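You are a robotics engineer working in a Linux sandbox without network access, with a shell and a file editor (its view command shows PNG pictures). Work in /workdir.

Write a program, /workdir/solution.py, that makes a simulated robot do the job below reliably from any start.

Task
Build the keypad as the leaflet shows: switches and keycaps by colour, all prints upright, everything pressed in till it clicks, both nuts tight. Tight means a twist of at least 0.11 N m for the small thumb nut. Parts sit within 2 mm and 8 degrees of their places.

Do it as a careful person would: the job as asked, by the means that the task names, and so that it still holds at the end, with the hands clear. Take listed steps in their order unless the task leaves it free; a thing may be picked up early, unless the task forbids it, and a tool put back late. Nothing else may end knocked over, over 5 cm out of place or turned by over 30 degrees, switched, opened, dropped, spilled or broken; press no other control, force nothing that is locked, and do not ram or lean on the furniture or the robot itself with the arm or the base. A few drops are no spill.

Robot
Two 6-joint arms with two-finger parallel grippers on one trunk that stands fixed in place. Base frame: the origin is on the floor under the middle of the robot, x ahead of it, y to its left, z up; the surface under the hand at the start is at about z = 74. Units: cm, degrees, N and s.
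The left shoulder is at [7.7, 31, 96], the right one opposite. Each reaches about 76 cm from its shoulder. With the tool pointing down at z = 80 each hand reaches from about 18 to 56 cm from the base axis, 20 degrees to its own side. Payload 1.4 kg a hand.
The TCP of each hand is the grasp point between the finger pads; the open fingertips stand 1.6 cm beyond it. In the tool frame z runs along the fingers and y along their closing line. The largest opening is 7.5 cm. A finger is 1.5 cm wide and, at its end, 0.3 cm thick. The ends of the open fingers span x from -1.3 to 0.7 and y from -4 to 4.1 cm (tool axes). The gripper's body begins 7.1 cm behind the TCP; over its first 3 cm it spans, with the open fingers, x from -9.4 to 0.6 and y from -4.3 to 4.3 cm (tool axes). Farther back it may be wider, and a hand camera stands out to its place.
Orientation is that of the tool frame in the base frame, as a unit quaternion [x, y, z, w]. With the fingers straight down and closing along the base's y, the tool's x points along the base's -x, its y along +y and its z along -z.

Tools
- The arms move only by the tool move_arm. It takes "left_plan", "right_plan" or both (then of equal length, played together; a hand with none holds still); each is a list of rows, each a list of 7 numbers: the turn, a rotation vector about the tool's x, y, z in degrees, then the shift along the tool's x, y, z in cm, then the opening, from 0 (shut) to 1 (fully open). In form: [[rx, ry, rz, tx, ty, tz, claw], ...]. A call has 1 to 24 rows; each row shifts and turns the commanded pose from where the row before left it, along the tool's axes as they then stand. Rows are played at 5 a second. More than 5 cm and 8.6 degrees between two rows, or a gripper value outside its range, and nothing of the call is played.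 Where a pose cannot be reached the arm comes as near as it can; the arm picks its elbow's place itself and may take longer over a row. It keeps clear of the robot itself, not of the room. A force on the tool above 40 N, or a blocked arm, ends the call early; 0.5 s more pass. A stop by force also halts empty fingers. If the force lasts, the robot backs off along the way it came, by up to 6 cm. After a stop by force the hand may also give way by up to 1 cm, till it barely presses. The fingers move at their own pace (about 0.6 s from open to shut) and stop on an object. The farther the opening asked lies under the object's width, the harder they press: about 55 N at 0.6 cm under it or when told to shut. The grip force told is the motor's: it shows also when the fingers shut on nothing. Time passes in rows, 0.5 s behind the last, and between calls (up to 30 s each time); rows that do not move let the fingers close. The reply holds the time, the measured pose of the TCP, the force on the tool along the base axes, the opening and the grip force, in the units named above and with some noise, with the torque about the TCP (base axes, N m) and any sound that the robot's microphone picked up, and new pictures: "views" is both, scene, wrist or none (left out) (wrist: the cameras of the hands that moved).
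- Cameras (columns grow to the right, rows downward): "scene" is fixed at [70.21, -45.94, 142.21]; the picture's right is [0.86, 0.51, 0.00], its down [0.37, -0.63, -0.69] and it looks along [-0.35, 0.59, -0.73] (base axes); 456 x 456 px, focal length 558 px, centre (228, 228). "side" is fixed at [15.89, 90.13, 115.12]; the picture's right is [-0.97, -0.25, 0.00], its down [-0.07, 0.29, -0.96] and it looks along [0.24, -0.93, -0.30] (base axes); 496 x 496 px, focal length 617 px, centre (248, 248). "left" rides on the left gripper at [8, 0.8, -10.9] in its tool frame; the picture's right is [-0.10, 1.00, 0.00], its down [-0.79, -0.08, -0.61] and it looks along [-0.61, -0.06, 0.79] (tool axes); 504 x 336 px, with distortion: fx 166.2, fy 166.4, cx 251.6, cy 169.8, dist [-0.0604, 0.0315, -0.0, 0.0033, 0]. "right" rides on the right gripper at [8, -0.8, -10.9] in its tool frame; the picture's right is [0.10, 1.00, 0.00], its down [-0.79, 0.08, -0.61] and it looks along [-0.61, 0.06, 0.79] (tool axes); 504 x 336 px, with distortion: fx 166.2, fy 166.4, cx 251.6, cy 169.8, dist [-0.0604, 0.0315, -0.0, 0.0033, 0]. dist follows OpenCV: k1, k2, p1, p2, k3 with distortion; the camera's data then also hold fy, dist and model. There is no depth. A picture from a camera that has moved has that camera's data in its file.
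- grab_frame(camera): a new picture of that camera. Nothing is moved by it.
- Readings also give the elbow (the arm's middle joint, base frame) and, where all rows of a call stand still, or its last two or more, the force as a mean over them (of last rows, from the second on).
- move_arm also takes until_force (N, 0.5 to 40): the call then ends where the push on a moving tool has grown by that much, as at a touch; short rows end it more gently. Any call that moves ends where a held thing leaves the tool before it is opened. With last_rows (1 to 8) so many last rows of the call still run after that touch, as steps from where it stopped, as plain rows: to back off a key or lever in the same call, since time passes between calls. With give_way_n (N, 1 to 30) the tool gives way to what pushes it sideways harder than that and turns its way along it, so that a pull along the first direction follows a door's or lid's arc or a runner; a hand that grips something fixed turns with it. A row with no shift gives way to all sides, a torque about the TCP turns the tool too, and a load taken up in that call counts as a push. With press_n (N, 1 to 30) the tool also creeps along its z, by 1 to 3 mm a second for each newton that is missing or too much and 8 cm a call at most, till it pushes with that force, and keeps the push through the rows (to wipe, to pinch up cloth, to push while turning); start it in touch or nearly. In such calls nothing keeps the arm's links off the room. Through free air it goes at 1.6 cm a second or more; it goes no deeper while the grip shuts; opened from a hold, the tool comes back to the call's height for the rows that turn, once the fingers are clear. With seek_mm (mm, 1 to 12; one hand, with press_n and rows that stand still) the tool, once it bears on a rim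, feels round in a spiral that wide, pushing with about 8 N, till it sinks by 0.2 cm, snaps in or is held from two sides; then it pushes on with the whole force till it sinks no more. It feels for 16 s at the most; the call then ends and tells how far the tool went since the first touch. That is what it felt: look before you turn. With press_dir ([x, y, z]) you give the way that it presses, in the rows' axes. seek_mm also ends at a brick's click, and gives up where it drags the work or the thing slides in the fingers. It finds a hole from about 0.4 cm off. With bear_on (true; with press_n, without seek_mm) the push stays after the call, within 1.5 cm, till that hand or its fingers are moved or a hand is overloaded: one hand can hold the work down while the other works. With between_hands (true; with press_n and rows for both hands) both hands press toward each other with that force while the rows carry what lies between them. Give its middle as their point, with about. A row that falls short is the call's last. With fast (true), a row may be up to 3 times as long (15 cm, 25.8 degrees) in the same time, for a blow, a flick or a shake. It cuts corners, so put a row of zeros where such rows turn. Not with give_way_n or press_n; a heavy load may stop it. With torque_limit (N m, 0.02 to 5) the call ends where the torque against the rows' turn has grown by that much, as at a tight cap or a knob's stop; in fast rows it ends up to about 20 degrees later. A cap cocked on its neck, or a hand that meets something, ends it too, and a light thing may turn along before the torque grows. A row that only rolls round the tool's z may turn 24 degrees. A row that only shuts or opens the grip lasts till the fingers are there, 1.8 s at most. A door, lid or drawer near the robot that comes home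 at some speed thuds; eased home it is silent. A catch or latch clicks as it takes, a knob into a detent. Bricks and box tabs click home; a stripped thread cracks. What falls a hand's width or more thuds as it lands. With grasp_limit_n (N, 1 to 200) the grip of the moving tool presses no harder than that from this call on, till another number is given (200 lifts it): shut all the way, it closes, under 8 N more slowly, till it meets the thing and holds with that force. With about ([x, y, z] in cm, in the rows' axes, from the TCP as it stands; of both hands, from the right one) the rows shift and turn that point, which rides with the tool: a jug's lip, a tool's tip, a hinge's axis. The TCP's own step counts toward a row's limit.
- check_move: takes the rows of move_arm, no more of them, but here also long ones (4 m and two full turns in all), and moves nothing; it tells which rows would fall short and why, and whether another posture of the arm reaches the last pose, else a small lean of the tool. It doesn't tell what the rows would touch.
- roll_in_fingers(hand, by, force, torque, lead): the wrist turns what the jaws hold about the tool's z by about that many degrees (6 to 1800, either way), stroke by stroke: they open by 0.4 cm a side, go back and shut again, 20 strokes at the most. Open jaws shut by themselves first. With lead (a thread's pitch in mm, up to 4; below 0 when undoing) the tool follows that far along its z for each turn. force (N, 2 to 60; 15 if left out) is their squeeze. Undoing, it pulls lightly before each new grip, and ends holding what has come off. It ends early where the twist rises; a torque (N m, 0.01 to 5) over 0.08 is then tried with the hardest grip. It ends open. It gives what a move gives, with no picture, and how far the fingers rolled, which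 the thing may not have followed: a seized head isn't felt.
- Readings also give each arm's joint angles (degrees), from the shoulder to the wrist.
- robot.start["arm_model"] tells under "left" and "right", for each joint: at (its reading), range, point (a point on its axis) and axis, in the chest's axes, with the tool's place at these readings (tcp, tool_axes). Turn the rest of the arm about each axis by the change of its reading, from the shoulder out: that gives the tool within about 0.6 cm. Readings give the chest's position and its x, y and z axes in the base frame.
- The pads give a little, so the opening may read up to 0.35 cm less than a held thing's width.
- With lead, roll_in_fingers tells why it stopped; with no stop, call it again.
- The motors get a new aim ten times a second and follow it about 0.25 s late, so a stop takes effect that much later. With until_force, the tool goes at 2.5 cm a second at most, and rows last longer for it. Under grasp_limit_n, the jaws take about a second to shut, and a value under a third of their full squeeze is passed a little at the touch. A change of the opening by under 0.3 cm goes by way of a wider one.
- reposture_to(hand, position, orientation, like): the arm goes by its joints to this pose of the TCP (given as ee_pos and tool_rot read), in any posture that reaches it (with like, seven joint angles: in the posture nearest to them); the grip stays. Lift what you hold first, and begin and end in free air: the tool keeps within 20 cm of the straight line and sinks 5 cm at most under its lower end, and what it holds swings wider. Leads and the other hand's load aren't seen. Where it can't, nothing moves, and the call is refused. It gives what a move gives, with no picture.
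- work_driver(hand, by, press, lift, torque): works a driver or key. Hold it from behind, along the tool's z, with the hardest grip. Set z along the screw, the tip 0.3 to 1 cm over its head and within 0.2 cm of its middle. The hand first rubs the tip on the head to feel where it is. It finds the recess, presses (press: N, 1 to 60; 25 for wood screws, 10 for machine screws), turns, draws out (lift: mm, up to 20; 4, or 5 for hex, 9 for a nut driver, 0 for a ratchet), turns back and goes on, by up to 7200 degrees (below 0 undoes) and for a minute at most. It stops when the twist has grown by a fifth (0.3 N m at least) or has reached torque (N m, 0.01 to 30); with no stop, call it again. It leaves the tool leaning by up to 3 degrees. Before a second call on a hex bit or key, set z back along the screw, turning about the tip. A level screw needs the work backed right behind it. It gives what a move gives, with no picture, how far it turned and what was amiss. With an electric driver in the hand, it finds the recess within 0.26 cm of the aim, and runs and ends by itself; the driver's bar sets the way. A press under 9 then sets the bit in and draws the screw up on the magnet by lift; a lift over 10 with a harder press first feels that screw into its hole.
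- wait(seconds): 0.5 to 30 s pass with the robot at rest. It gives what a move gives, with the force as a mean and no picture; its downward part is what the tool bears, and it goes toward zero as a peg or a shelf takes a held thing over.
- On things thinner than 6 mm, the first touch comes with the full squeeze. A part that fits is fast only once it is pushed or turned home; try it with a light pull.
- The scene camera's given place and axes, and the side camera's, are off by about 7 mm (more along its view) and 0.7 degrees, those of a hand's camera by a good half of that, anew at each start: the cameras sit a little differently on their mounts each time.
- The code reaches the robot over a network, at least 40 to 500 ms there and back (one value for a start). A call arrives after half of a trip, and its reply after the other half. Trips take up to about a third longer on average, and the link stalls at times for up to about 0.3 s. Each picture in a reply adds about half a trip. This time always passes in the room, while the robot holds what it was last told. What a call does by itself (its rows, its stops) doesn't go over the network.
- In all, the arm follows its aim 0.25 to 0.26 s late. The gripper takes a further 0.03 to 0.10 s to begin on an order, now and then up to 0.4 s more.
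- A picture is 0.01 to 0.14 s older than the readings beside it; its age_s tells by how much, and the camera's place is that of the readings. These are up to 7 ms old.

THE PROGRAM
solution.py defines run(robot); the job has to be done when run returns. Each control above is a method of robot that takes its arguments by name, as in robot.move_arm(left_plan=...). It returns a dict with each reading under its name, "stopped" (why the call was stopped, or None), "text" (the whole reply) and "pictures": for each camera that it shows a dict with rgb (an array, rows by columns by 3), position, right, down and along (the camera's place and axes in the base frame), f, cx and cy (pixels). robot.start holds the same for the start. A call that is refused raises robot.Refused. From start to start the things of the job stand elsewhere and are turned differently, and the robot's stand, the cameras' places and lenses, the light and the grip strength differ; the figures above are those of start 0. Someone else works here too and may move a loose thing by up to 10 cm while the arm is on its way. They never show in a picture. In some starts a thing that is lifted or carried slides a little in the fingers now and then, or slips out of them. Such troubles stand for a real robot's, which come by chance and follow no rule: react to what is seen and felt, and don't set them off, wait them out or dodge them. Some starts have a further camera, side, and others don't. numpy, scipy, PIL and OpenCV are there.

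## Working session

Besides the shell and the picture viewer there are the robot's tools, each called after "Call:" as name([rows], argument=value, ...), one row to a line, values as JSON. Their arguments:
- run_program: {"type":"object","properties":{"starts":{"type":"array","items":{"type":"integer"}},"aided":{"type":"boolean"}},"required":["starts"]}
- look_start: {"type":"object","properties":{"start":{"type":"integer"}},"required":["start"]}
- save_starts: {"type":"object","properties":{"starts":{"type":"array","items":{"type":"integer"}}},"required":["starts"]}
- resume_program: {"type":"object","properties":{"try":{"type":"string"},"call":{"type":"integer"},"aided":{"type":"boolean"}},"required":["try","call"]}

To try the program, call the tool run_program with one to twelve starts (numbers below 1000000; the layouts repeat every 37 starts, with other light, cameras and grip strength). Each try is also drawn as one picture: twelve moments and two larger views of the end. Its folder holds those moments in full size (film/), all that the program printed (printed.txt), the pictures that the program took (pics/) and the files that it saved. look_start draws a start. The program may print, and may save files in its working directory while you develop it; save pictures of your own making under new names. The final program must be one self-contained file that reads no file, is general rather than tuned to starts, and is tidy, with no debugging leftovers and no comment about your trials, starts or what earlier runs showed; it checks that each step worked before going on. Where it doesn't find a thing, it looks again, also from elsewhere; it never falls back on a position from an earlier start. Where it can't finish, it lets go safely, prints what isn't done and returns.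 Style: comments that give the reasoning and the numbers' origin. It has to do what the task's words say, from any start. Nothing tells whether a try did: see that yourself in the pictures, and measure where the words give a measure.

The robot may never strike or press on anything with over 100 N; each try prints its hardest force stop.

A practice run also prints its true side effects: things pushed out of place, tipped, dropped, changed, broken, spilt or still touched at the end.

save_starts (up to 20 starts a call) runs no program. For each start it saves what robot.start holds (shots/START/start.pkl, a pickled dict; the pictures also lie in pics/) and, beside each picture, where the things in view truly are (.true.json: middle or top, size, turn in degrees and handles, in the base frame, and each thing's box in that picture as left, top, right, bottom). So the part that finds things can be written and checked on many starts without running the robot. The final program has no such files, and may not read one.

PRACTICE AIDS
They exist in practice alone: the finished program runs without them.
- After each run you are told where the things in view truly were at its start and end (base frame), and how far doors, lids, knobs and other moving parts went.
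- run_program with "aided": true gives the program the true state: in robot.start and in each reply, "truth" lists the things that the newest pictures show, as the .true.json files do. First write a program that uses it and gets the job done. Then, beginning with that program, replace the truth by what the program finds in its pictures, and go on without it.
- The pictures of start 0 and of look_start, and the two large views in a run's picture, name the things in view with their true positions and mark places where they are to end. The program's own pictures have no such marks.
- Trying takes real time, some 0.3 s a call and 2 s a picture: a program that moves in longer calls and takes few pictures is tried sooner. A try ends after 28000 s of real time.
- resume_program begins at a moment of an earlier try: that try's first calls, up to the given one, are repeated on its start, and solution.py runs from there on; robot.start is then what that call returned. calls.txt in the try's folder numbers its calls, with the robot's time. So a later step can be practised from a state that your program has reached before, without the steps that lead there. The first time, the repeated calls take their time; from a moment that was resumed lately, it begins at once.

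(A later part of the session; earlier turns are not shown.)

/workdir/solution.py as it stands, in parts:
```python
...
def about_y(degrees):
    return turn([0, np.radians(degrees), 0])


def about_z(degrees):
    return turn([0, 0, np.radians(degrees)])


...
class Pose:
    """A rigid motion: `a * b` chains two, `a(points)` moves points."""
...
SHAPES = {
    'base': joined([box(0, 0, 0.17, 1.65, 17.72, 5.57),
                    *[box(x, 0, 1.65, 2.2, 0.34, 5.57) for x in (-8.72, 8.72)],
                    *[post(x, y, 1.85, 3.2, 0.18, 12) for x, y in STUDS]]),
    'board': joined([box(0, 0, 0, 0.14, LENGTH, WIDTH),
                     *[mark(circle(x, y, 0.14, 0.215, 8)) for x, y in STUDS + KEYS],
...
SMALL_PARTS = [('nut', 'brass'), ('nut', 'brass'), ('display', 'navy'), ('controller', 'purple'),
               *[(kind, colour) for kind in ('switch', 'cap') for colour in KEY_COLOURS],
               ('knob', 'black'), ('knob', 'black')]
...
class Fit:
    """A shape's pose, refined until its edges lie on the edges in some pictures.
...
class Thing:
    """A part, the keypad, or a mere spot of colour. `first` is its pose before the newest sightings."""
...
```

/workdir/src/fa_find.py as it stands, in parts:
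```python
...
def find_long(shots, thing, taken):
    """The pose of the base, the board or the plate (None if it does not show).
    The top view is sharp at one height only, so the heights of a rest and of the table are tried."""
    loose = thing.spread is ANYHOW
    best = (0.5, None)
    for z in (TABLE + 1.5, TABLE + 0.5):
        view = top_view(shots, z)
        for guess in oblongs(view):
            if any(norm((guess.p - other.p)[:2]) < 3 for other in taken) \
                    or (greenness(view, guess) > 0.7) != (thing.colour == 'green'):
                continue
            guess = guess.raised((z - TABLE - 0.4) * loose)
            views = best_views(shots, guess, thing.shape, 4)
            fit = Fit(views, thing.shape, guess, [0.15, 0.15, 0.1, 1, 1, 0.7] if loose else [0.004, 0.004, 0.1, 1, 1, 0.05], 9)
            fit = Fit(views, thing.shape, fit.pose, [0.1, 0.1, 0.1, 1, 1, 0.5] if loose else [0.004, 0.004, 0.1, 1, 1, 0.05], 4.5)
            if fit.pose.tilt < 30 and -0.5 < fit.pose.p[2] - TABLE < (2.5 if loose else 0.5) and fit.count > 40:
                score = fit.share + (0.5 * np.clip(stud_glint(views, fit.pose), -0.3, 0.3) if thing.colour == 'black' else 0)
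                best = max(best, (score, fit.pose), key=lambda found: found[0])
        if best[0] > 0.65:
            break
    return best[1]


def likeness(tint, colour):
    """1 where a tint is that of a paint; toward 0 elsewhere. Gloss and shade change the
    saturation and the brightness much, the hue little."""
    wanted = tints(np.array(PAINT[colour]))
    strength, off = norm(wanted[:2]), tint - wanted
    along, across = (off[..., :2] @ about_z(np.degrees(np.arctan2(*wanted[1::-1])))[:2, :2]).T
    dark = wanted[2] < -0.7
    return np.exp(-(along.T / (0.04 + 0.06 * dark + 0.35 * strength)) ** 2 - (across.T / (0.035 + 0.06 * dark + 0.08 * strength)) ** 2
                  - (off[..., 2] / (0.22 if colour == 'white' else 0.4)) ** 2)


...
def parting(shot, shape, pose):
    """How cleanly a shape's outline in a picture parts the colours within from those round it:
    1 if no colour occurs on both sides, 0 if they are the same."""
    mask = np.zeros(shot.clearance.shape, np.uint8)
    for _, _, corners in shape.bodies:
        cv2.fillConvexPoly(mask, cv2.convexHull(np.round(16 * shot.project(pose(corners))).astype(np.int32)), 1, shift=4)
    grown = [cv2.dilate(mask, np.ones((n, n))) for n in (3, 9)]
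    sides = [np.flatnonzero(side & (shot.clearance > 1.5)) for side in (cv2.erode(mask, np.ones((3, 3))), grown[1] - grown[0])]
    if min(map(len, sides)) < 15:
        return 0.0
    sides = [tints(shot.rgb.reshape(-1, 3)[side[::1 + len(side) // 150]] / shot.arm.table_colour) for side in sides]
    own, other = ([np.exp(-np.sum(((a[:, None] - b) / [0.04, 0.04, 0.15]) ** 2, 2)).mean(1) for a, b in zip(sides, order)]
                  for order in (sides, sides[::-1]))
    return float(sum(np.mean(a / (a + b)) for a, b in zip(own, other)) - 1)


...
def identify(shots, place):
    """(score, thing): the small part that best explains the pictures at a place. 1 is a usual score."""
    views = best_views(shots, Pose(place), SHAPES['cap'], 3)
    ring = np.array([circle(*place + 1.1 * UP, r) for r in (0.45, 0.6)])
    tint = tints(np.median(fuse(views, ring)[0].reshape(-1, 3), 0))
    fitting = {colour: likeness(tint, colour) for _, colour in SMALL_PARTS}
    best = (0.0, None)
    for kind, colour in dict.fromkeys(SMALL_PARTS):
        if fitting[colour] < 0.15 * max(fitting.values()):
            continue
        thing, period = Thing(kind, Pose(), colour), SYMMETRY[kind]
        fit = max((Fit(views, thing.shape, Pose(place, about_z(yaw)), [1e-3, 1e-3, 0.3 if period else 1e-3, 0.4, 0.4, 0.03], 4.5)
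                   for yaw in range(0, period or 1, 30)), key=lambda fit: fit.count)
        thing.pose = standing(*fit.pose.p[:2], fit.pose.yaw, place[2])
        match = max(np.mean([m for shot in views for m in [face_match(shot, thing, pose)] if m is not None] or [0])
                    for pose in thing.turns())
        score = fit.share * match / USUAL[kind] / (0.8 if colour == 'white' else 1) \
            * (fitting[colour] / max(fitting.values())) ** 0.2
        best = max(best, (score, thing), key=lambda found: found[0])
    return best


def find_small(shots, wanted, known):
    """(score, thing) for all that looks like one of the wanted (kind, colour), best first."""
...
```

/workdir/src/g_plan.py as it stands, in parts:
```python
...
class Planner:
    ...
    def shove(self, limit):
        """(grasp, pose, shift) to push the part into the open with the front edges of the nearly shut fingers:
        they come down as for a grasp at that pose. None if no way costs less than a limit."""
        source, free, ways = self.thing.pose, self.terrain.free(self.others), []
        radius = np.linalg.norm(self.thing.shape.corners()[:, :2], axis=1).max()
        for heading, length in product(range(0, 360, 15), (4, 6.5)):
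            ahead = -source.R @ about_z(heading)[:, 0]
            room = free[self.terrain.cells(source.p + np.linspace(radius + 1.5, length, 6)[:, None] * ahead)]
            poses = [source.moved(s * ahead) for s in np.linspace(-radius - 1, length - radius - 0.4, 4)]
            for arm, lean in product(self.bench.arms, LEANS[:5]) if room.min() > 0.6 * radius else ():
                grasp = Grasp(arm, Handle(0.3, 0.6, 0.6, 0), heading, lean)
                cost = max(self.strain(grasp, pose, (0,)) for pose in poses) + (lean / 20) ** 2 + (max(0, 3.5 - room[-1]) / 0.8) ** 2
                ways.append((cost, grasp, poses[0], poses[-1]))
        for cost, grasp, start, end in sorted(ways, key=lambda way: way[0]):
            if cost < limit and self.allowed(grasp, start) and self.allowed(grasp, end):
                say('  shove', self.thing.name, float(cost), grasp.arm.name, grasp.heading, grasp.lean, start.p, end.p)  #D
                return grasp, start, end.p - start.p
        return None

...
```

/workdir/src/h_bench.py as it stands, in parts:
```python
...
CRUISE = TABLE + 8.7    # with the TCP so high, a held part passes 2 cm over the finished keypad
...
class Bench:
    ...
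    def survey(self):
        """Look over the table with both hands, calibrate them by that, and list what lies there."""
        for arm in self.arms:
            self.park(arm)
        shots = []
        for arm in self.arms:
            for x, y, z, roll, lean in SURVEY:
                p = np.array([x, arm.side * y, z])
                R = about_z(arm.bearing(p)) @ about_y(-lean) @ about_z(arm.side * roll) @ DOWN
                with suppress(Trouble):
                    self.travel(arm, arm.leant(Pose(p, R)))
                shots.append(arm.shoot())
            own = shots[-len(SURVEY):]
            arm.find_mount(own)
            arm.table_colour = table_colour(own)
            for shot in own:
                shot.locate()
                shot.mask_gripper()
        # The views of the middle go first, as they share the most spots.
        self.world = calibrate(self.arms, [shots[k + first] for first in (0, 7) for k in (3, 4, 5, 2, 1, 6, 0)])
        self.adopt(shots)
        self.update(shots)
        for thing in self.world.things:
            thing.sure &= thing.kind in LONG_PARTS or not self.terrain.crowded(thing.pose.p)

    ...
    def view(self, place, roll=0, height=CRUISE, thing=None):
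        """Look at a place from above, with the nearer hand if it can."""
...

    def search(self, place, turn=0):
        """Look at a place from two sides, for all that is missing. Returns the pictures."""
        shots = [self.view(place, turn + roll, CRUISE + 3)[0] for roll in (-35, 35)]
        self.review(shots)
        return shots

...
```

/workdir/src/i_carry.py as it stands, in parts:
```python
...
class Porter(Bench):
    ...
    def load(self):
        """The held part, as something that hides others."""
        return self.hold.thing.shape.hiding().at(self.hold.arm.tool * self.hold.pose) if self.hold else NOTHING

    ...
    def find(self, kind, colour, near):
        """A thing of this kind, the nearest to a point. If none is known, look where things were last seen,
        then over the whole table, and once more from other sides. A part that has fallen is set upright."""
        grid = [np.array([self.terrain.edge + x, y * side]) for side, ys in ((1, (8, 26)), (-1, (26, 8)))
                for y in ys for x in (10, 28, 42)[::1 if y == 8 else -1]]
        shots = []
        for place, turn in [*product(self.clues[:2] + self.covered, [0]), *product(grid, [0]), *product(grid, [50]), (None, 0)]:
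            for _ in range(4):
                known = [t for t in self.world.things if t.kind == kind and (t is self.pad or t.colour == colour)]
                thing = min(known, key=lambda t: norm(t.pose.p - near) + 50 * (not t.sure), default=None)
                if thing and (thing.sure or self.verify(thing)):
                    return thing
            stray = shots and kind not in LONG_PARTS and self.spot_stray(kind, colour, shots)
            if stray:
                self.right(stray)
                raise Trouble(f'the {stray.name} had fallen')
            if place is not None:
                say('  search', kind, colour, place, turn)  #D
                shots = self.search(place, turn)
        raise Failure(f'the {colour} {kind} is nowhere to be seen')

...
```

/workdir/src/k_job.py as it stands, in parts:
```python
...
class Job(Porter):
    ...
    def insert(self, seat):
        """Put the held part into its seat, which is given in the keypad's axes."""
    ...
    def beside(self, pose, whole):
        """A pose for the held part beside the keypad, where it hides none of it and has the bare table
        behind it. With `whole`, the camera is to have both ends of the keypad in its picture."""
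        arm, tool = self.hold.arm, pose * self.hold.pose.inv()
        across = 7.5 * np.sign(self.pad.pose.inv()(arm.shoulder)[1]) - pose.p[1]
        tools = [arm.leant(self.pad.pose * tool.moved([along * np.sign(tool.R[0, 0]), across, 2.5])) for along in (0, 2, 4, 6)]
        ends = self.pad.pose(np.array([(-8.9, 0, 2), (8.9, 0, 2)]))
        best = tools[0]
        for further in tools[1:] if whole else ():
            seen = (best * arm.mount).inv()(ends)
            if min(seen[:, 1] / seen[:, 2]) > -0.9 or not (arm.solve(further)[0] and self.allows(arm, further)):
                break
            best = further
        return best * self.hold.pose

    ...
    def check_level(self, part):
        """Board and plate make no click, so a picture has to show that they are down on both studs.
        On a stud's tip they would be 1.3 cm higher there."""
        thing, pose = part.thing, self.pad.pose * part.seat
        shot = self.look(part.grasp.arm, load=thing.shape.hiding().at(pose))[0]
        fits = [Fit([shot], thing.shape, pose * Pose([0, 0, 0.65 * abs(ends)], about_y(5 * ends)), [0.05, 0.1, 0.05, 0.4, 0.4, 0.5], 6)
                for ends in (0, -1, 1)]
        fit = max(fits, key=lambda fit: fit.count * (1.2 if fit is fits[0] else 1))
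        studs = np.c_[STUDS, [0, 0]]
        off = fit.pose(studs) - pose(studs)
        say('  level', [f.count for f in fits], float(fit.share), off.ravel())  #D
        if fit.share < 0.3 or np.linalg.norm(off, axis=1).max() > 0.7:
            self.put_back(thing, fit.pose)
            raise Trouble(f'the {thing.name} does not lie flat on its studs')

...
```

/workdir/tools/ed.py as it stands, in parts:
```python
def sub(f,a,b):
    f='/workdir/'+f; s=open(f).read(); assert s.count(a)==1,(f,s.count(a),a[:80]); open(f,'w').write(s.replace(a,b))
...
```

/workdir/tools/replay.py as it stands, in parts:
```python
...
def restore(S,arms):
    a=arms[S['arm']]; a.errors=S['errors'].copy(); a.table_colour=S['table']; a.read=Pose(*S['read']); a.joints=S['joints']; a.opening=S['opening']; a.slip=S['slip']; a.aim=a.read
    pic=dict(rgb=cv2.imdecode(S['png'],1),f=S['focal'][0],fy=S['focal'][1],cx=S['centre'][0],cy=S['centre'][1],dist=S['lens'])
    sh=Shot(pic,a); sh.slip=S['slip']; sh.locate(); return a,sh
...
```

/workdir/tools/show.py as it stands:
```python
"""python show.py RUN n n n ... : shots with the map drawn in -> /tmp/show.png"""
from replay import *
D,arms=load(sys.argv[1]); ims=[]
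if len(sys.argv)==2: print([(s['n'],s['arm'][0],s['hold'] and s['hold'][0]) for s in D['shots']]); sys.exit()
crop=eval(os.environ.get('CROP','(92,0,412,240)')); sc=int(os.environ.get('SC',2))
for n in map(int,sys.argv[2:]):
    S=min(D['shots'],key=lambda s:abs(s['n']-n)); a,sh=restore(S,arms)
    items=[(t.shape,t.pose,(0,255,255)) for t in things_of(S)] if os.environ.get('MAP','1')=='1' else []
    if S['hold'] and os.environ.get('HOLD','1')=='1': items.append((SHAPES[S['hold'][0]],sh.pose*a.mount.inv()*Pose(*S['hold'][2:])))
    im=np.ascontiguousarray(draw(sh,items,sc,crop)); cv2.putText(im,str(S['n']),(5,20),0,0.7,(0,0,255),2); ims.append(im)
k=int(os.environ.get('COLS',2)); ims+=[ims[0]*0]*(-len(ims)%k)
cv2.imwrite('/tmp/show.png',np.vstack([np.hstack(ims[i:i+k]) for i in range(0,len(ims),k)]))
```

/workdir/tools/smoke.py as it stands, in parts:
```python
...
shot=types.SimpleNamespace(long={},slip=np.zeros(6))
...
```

```bash
cd /workdir; cat > /tmp/e5.py <<'EOF'
import sys; sys.path.insert(0,'tools')
from ed import *
sub('src/fa_find.py',"""            fit = Fit(views, thing.shape, guess, [0.15, 0.15, 0.1, 1, 1, 0.7] if loose else [0.004, 0.004, 0.1, 1, 1, 0.05], 9)
            fit = Fit(views, thing.shape, fit.pose, [0.1, 0.1, 0.1, 1, 1, 0.5] if loose else [0.004, 0.004, 0.1, 1, 1, 0.05], 4.5)
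""","""            level = [0.004, 0.004, 0.1, 1, 1, 0.05]
            fit = Fit(views, thing.shape, guess, [0.15, 0.15, 0.1, 1, 1, 0.7] if loose else level, 9)
            fit = Fit(views, thing.shape, fit.pose, [0.1, 0.1, 0.1, 1, 1, 0.5] if loose else level, 4.5)
""")
sub('src/fa_find.py',"""strength)) ** 2 - (across.T /""","""strength)) ** 2
                  - (across.T /""")
sub('src/fa_find.py',"""    sides = [np.flatnonzero(side & (shot.clearance > 1.5)) for side in (cv2.erode(mask, np.ones((3, 3))), grown[1] - grown[0])]
""","""    within, around = cv2.erode(mask, np.ones((3, 3))), grown[1] - grown[0]
    sides = [np.flatnonzero(side & (shot.clearance > 1.5)) for side in (within, around)]
""")
sub('src/fa_find.py',"""        fit = max((Fit(views, thing.shape, Pose(place, about_z(yaw)), [1e-3, 1e-3, 0.3 if period else 1e-3, 0.4, 0.4, 0.03], 4.5)
""","""        spread = [1e-3, 1e-3, 0.3 if period else 1e-3, 0.4, 0.4, 0.03]
        fit = max((Fit(views, thing.shape, Pose(place, about_z(yaw)), spread, 4.5)
""")
sub('src/g_plan.py',"""for pose in poses) + (lean / 20) ** 2 + (max(0, 3.5""","""for pose in poses) \\
                    + (lean / 20) ** 2 + (max(0, 3.5""")
sub('src/i_carry.py',"""        shots = []
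        for place, turn in [*product(self.clues[:2] + self.covered, [0]), *product(grid, [0]), *product(grid, [50]), (None, 0)]:
""","""        shots, likely = [], self.clues[:2] + self.covered
        for place, roll in [*product(likely + grid, [0]), *product(grid, [50]), (None, 0)]:
""")
sub('src/i_carry.py',"place, turn)  #D","place, roll)  #D")
sub('src/i_carry.py',"shots = self.search(place, turn)","shots = self.search(place, roll)")
sub('src/h_bench.py',"def search(self, place, turn=0):","def search(self, place, roll=0):")
sub('src/h_bench.py',"[self.view(place, turn + roll, CRUISE + 3)[0] for roll in (-35, 35)]","[self.view(place, roll + aside, CRUISE + 3)[0] for aside in (-35, 35)]")
sub('src/k_job.py',"""across, 2.5])) for along in (0, 2, 4, 6)]""","""across, 2.5]))
                 for along in (0, 2, 4, 6)]""")
sub('src/k_job.py',"""        fits = [Fit([shot], thing.shape, pose * Pose([0, 0, 0.65 * abs(ends)], about_y(5 * ends)), [0.05, 0.1, 0.05, 0.4, 0.4, 0.5], 6)
                for ends in (0, -1, 1)]
""","""        guesses = [pose * Pose([0, 0, 0.65 * abs(ends)], about_y(5 * ends)) for ends in (0, -1, 1)]
        fits = [Fit([shot], thing.shape, guess, [0.05, 0.1, 0.05, 0.4, 0.4, 0.5], 6) for guess in guesses]
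""")
EOF
python /tmp/e5.py; ./build.sh; cat tools/smoke.py | head -60; (timeout 100 python tools/smoke.py 2 2>&1 | tail -3) & (cd tools; timeout 100 python - <<'EOF'
from replay import *
D,arms=load('038_start1038')
shots=[restore(S,arms)[1] for S in D['shots'][:14]]
for k,c in (('plate','white'),('board','green'),('base','black')):
    p=find_long(shots,Thing(k,Pose(),c),[]); print(k,p and (p.p,round(p.yaw)))
F=find_small(shots,SMALL_PARTS,[]); print([(t.name,round(s,2)) for s,t in F][:20])
S=[S for S in D['shots'] if S['hold'] and S['hold'][0]=='cap'][0]; a,sh=restore(S,arms); sh.pose=a.mount; print(parting(sh,SHAPES['cap'],Pose(*S['hold'][2:])))
EOF
); wait; ./build.sh final; python /tmp/lint.py | grep -v "unused local"; mkdir -p old/src_039; cp src/*.py old/src_039/; cp solution.py old/solution_039.py; shuf -i 2000-999999 -n 12 | tee /tmp/starts039 | awk '{printf "%s(%s) ",$1,$1%37}'
```

```text
"""Runs the job's logic on a stand-in robot with random outcomes, only to catch Python errors."""
import sys,os,random,types,pickle
os.makedirs('/tmp/smoke_start1',exist_ok=True); os.chdir('/tmp/smoke_start1'); open('log.txt','w')
exec(open('/workdir/solution.py').read())
seed=int(sys.argv[1]); random.seed(seed); R=random.random
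D=pickle.load(open('/workdir/runs/026_start74/dev.pkl','rb')); st=pickle.load(open('/workdir/shots/0/start.pkl','rb')); st.update(D['model'])
class Robot:
    class Refused(Exception): pass
    def __init__(s):
        s.start=st; s.state=dict(st); s.aim={n:Pose(st[n+'_ee_pos'],Rotation.from_quat(st[n+'_tool_rot']).as_matrix()) for n in('left','right')}; s.job=None
    def move_arm(s,views=None,**kw):
        n='left' if 'left_plan' in kw else 'right'; rows=kw[n+'_plan']; assert 0<len(rows)<=24; f=3 if kw.get('fast') else 1
        for r in rows:
            assert norm(r[:3])<=8.6*f and norm(r[3:6])<=5*f and 0<=r[6]<=1,r
            s.aim[n]=s.aim[n]*Pose(r[3:6],turn(np.radians(r[:3])))
        fr=sys._getframe(); names=[]
        while fr: names.append(fr.f_code.co_name); (fr.f_code.co_name=='close_on') and setattr(s,'w',fr.f_locals['grasp'].width-0.1); fr=fr.f_back
        j=s.job; w=rows[-1][6]*7.5
        if w==0: w=s.w if ('close_on' in names or j.hold) else (1.45 if R()<0.9 else 0) if ('run_down' in names or 'slacken' in names) else 0
        if 'tap' in names and R()<0.04: w=random.choice([0,1.0,2.5])
        text=''
        if ('press_in' in names or 'poke' in names and 'press' in names) and (j.hold.thing.kind not in('board','plate','nut') if j.hold else True) and R()<0.35 and (j.loose>0 or 'mend' not in names): text='heard: snap'
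        if ('let_go' in names or 'poke' in names) and 'rise' in names and j.seated and R()<0.03: text='heard: pop'
        stop='the torque grew' if kw.get('torque_limit') and R()<0.7 else None
        P=s.aim[n]; a=[a for a in j.arms if a.name==n][0]; q=list(s.state[n+'_joint angles']); jj=a.chain.inverse(P,a.joints)[0]
        for k,i in enumerate(Chain.JOINTS): q[i]=jj[k]
        if 'tap' in names: P=P.raised(1.0+(-0.3 if R()<0.3 else 0.05)); P=Pose([*P.p[:2],s.tz+(-0.35 if R()<0.3 else -0.05)],P.R) if hasattr(s,'tz') else P
        s.state.update({n+'_ee_pos':P.p,n+'_tool_rot':Rotation.from_matrix(P.R).as_quat(),n+'_joint angles':q,n+'_grip_width':w,'text':text,'stopped':stop}); return dict(s.state)
    def check_move(s,**kw): return {**s.state,'text':''}
    def reposture_to(s,hand,position,orientation,like):
        s.aim[hand]=Pose(position,Rotation.from_quat(orientation).as_matrix()); return {**s.state,'text':''}
rob=Robot(); rob.state['time_s']=0
_t=Tapper.__init__
def ti(s,hold,goal,f): rob.tz=goal.p[2]; _t(s,hold,goal,f)
Tapper.__init__=ti
def survey(j):
    rob.job=j; j.world=types.SimpleNamespace(things=[],add=lambda t:j.world.things.append(t),drop=lambda t:t in j.world.things and j.world.things.remove(t))
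    te=j.terrain; te.bound=te.likely=te.roof=te.bound*0+TABLE; te.edge=15
    for k,c,p,Rm,v,_ in D['shots'][13]['things']:
        t=j.pad if k=='base' else Thing(k,Pose(),c); t.pose=Pose(p,Rm); t.sure=True; j.world.things.append(t)
Job.survey=survey
shot=types.SimpleNamespace(long={},slip=np.zeros(6))
Job.look=lambda j,arm,thing=None,load=None:(shot,R()<0.97)
def confirm(j,t,s,shown): t.sure=True; return True
Job.confirm=confirm
def search(j,place,turn=0):
    if R()<0.6: return [shot]
    for k,c in j.missing(): t=Thing(k,standing(33+10*R(),20),c); t.sure=True; j.world.things.append(t)
Job.search=search
Job.spot_stray=lambda j,k,c,s: Stray(k,c,Pose([35,15,74.8],about_z(360*R())@about_x(random.choice([90,100,140,180])))) if R()<0.6 else None
Hold.fit=lambda h,s,sl=0:types.SimpleNamespace(pose=h.pose,share=0.9 if R()<0.97 else 0)
Job.check_level=lambda j,p:None
_c=Planner.cramp
Planner.cramp=lambda p:_c(p) if R()<0.85 else 30
dump=lambda j:None
face_match=lambda *a:None if R()<0.3 else 0.9
run(rob)
plate (array([41.8 , 16.68, 74.07]), -93)
board (array([17.64, 16.9 , 75.27]), -87)
base (array([33.62,  6.1 , 74.09]), -89)
[('display', np.float64(1.25)), ('controller', np.float64(1.17)), ('red cap', np.float64(1.12)), ('yellow switch', np.float64(1.09)), ('orange cap', np.float64(1.09)), ('white switch', np.float64(1.08)), ('green cap', np.float64(1.07)), ('blue cap', np.float64(1.06)), ('red switch', np.float64(1.06)), ('green switch', np.float64(1.05)), ('knob', np.float64(1.05)), ('yellow cap', np.float64(1.04)), ('blue switch', np.float64(1.03)), ('orange switch', np.float64(1.03)), ('white cap', np.float64(1.02)), ('nut', np.float64(0.94)), ('knob', np.float64(0.9)), ('nut', np.float64(0.89)), ('yellow cap', np.float64(0.6)), ('blue switch', np.float64(0.42))]
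0.7231174397186328
The black knob is in its place.
The black knob is in its place.
The keypad is built: all catches hold and both nuts are tight.
attrs never read set()
2599 lines
990818(32) 909946(5) 65488(35) 783610(24) 462731(9) 380307(21) 239098(4) 103766(18) 296868(17) 752585(5) 670139(32) 505855(28) 
```

```bash
cd /workdir/tools; MAP=0 HOLD=0 SC=2 COLS=3 CROP="(132,20,372,240)" python show.py 033_start58 38 61 63 100 206 270; sed -n 75,140p ../runs/033_start58/log.txt | grep -v "tap aim\|press sunk" | cut -c1-200; tail -3 ../runs/033_start58/log.txt | cut -c1-300
```

```text
  TROUBLE the board finds no hole [n 195 t 380 real 547 cpu 21 loose 0]
  set down [34.56 2.32 77.02 yaw -1.4 tilt 0.5] [n 199 t 388 real 558 cpu 21 loose 0]
PART board [34.56 2.32 75.72 yaw -1.4 tilt 0.0] votes [0.] [n 202 t 394 real 564 cpu 21 loose 0]
  plan board cost 7.57 left 0 0 (-4, 0, 0) direct
  NOT THERE board [34.56 2.32 75.72 yaw -1.4 tilt 0.0] {'plate': (0.91, 315), 'base': (0.8, 105), 'board': (0.26, 46)}
  adopt board None
  adopt display [32.25 -19.79 74.00 yaw -2.7 tilt 0.0] 0.56
  TROUBLE the board is not where it was [n 206 t 402 real 576 cpu 26 loose 0]
  search board green [34.56  2.32 75.72] 0
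  adopt board None
  search board green [49.53  3.   75.03] 0
  adopt board [34.82 1.60 75.15 yaw 1.7 tilt 11.1]
  adopt white cap [62.15 -22.63 74.00 yaw 57.4 tilt 0.0] 0.82
PART board [34.82 1.60 75.15 yaw 1.7 tilt 11.1] votes [0.] [n 218 t 425 real 599 cpu 29 loose 0]
  plan board cost 9.25 left 0 16 (4, 0, 0) direct
  NOT THERE board [34.82 1.60 75.15 yaw 1.7 tilt 11.1] {'plate': (0.81, 29), 'base': (0.7, 125), 'board': (0.37, 36)}
  adopt board None
  TROUBLE the board is not where it was [n 222 t 437 real 615 cpu 34 loose 0]
  search board green [34.82  1.6  75.15] 0
  adopt board None
  search board green [34.56  2.32 75.72] 0
  adopt board None
  search board green [49.53  3.   75.03] 0
  adopt board None
  search board green [23.6  8. ] 0
  adopt board None
  search board green [41.6  8. ] 0
  adopt board None
  search board green [55.6  8. ] 0
  adopt board [34.77 1.31 75.66 yaw 178.2 tilt 15.3]
PART board [34.77 1.31 75.66 yaw 178.2 tilt 15.3] votes [0.] [n 259 t 510 real 691 cpu 44 loose 0]
  plan board cost 7.51 right 180 8 (4, 0, 0) direct
  NOT THERE board [34.77 1.31 75.66 yaw 178.2 tilt 15.3] {'plate': (0.96, 270), 'base': (0.75, 110), 'board': (0.15, 25)}
  adopt board None
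  adopt red cap [33.52 32.43 74.00 yaw -3.9 tilt 0.0] 0.41
  TROUBLE the board is not where it was [n 265 t 527 real 711 cpu 50 loose 0]
  search board green [34.77  1.31 75.66] 0
  adopt board None
  search board green [34.82  1.6  75.15] 0
  adopt board None
  search board green [49.53  3.   75.03] 0
  adopt board [35.20 1.34 74.91 yaw 5.0 tilt 8.4]
PART board [35.20 1.34 74.91 yaw 5.0 tilt 8.4] votes [0.] [n 285 t 567 real 750 cpu 54 loose 0]
GAVE UP plate white the white plate would not go in (no hand can bring the plate to its place)
END [n 577 t 1159 real 1493 cpu 135 loose 0]
  TRUTH [('keypad circuit board', [0.1, -0.4], 1.8, 3, 7), ('switch plate', [2.4, -0.8], 2.2, 88, 7), ('purple controller module', [-2.2, 0.8], 1.8, -15, 6)] base [36.   2.8] -90
```

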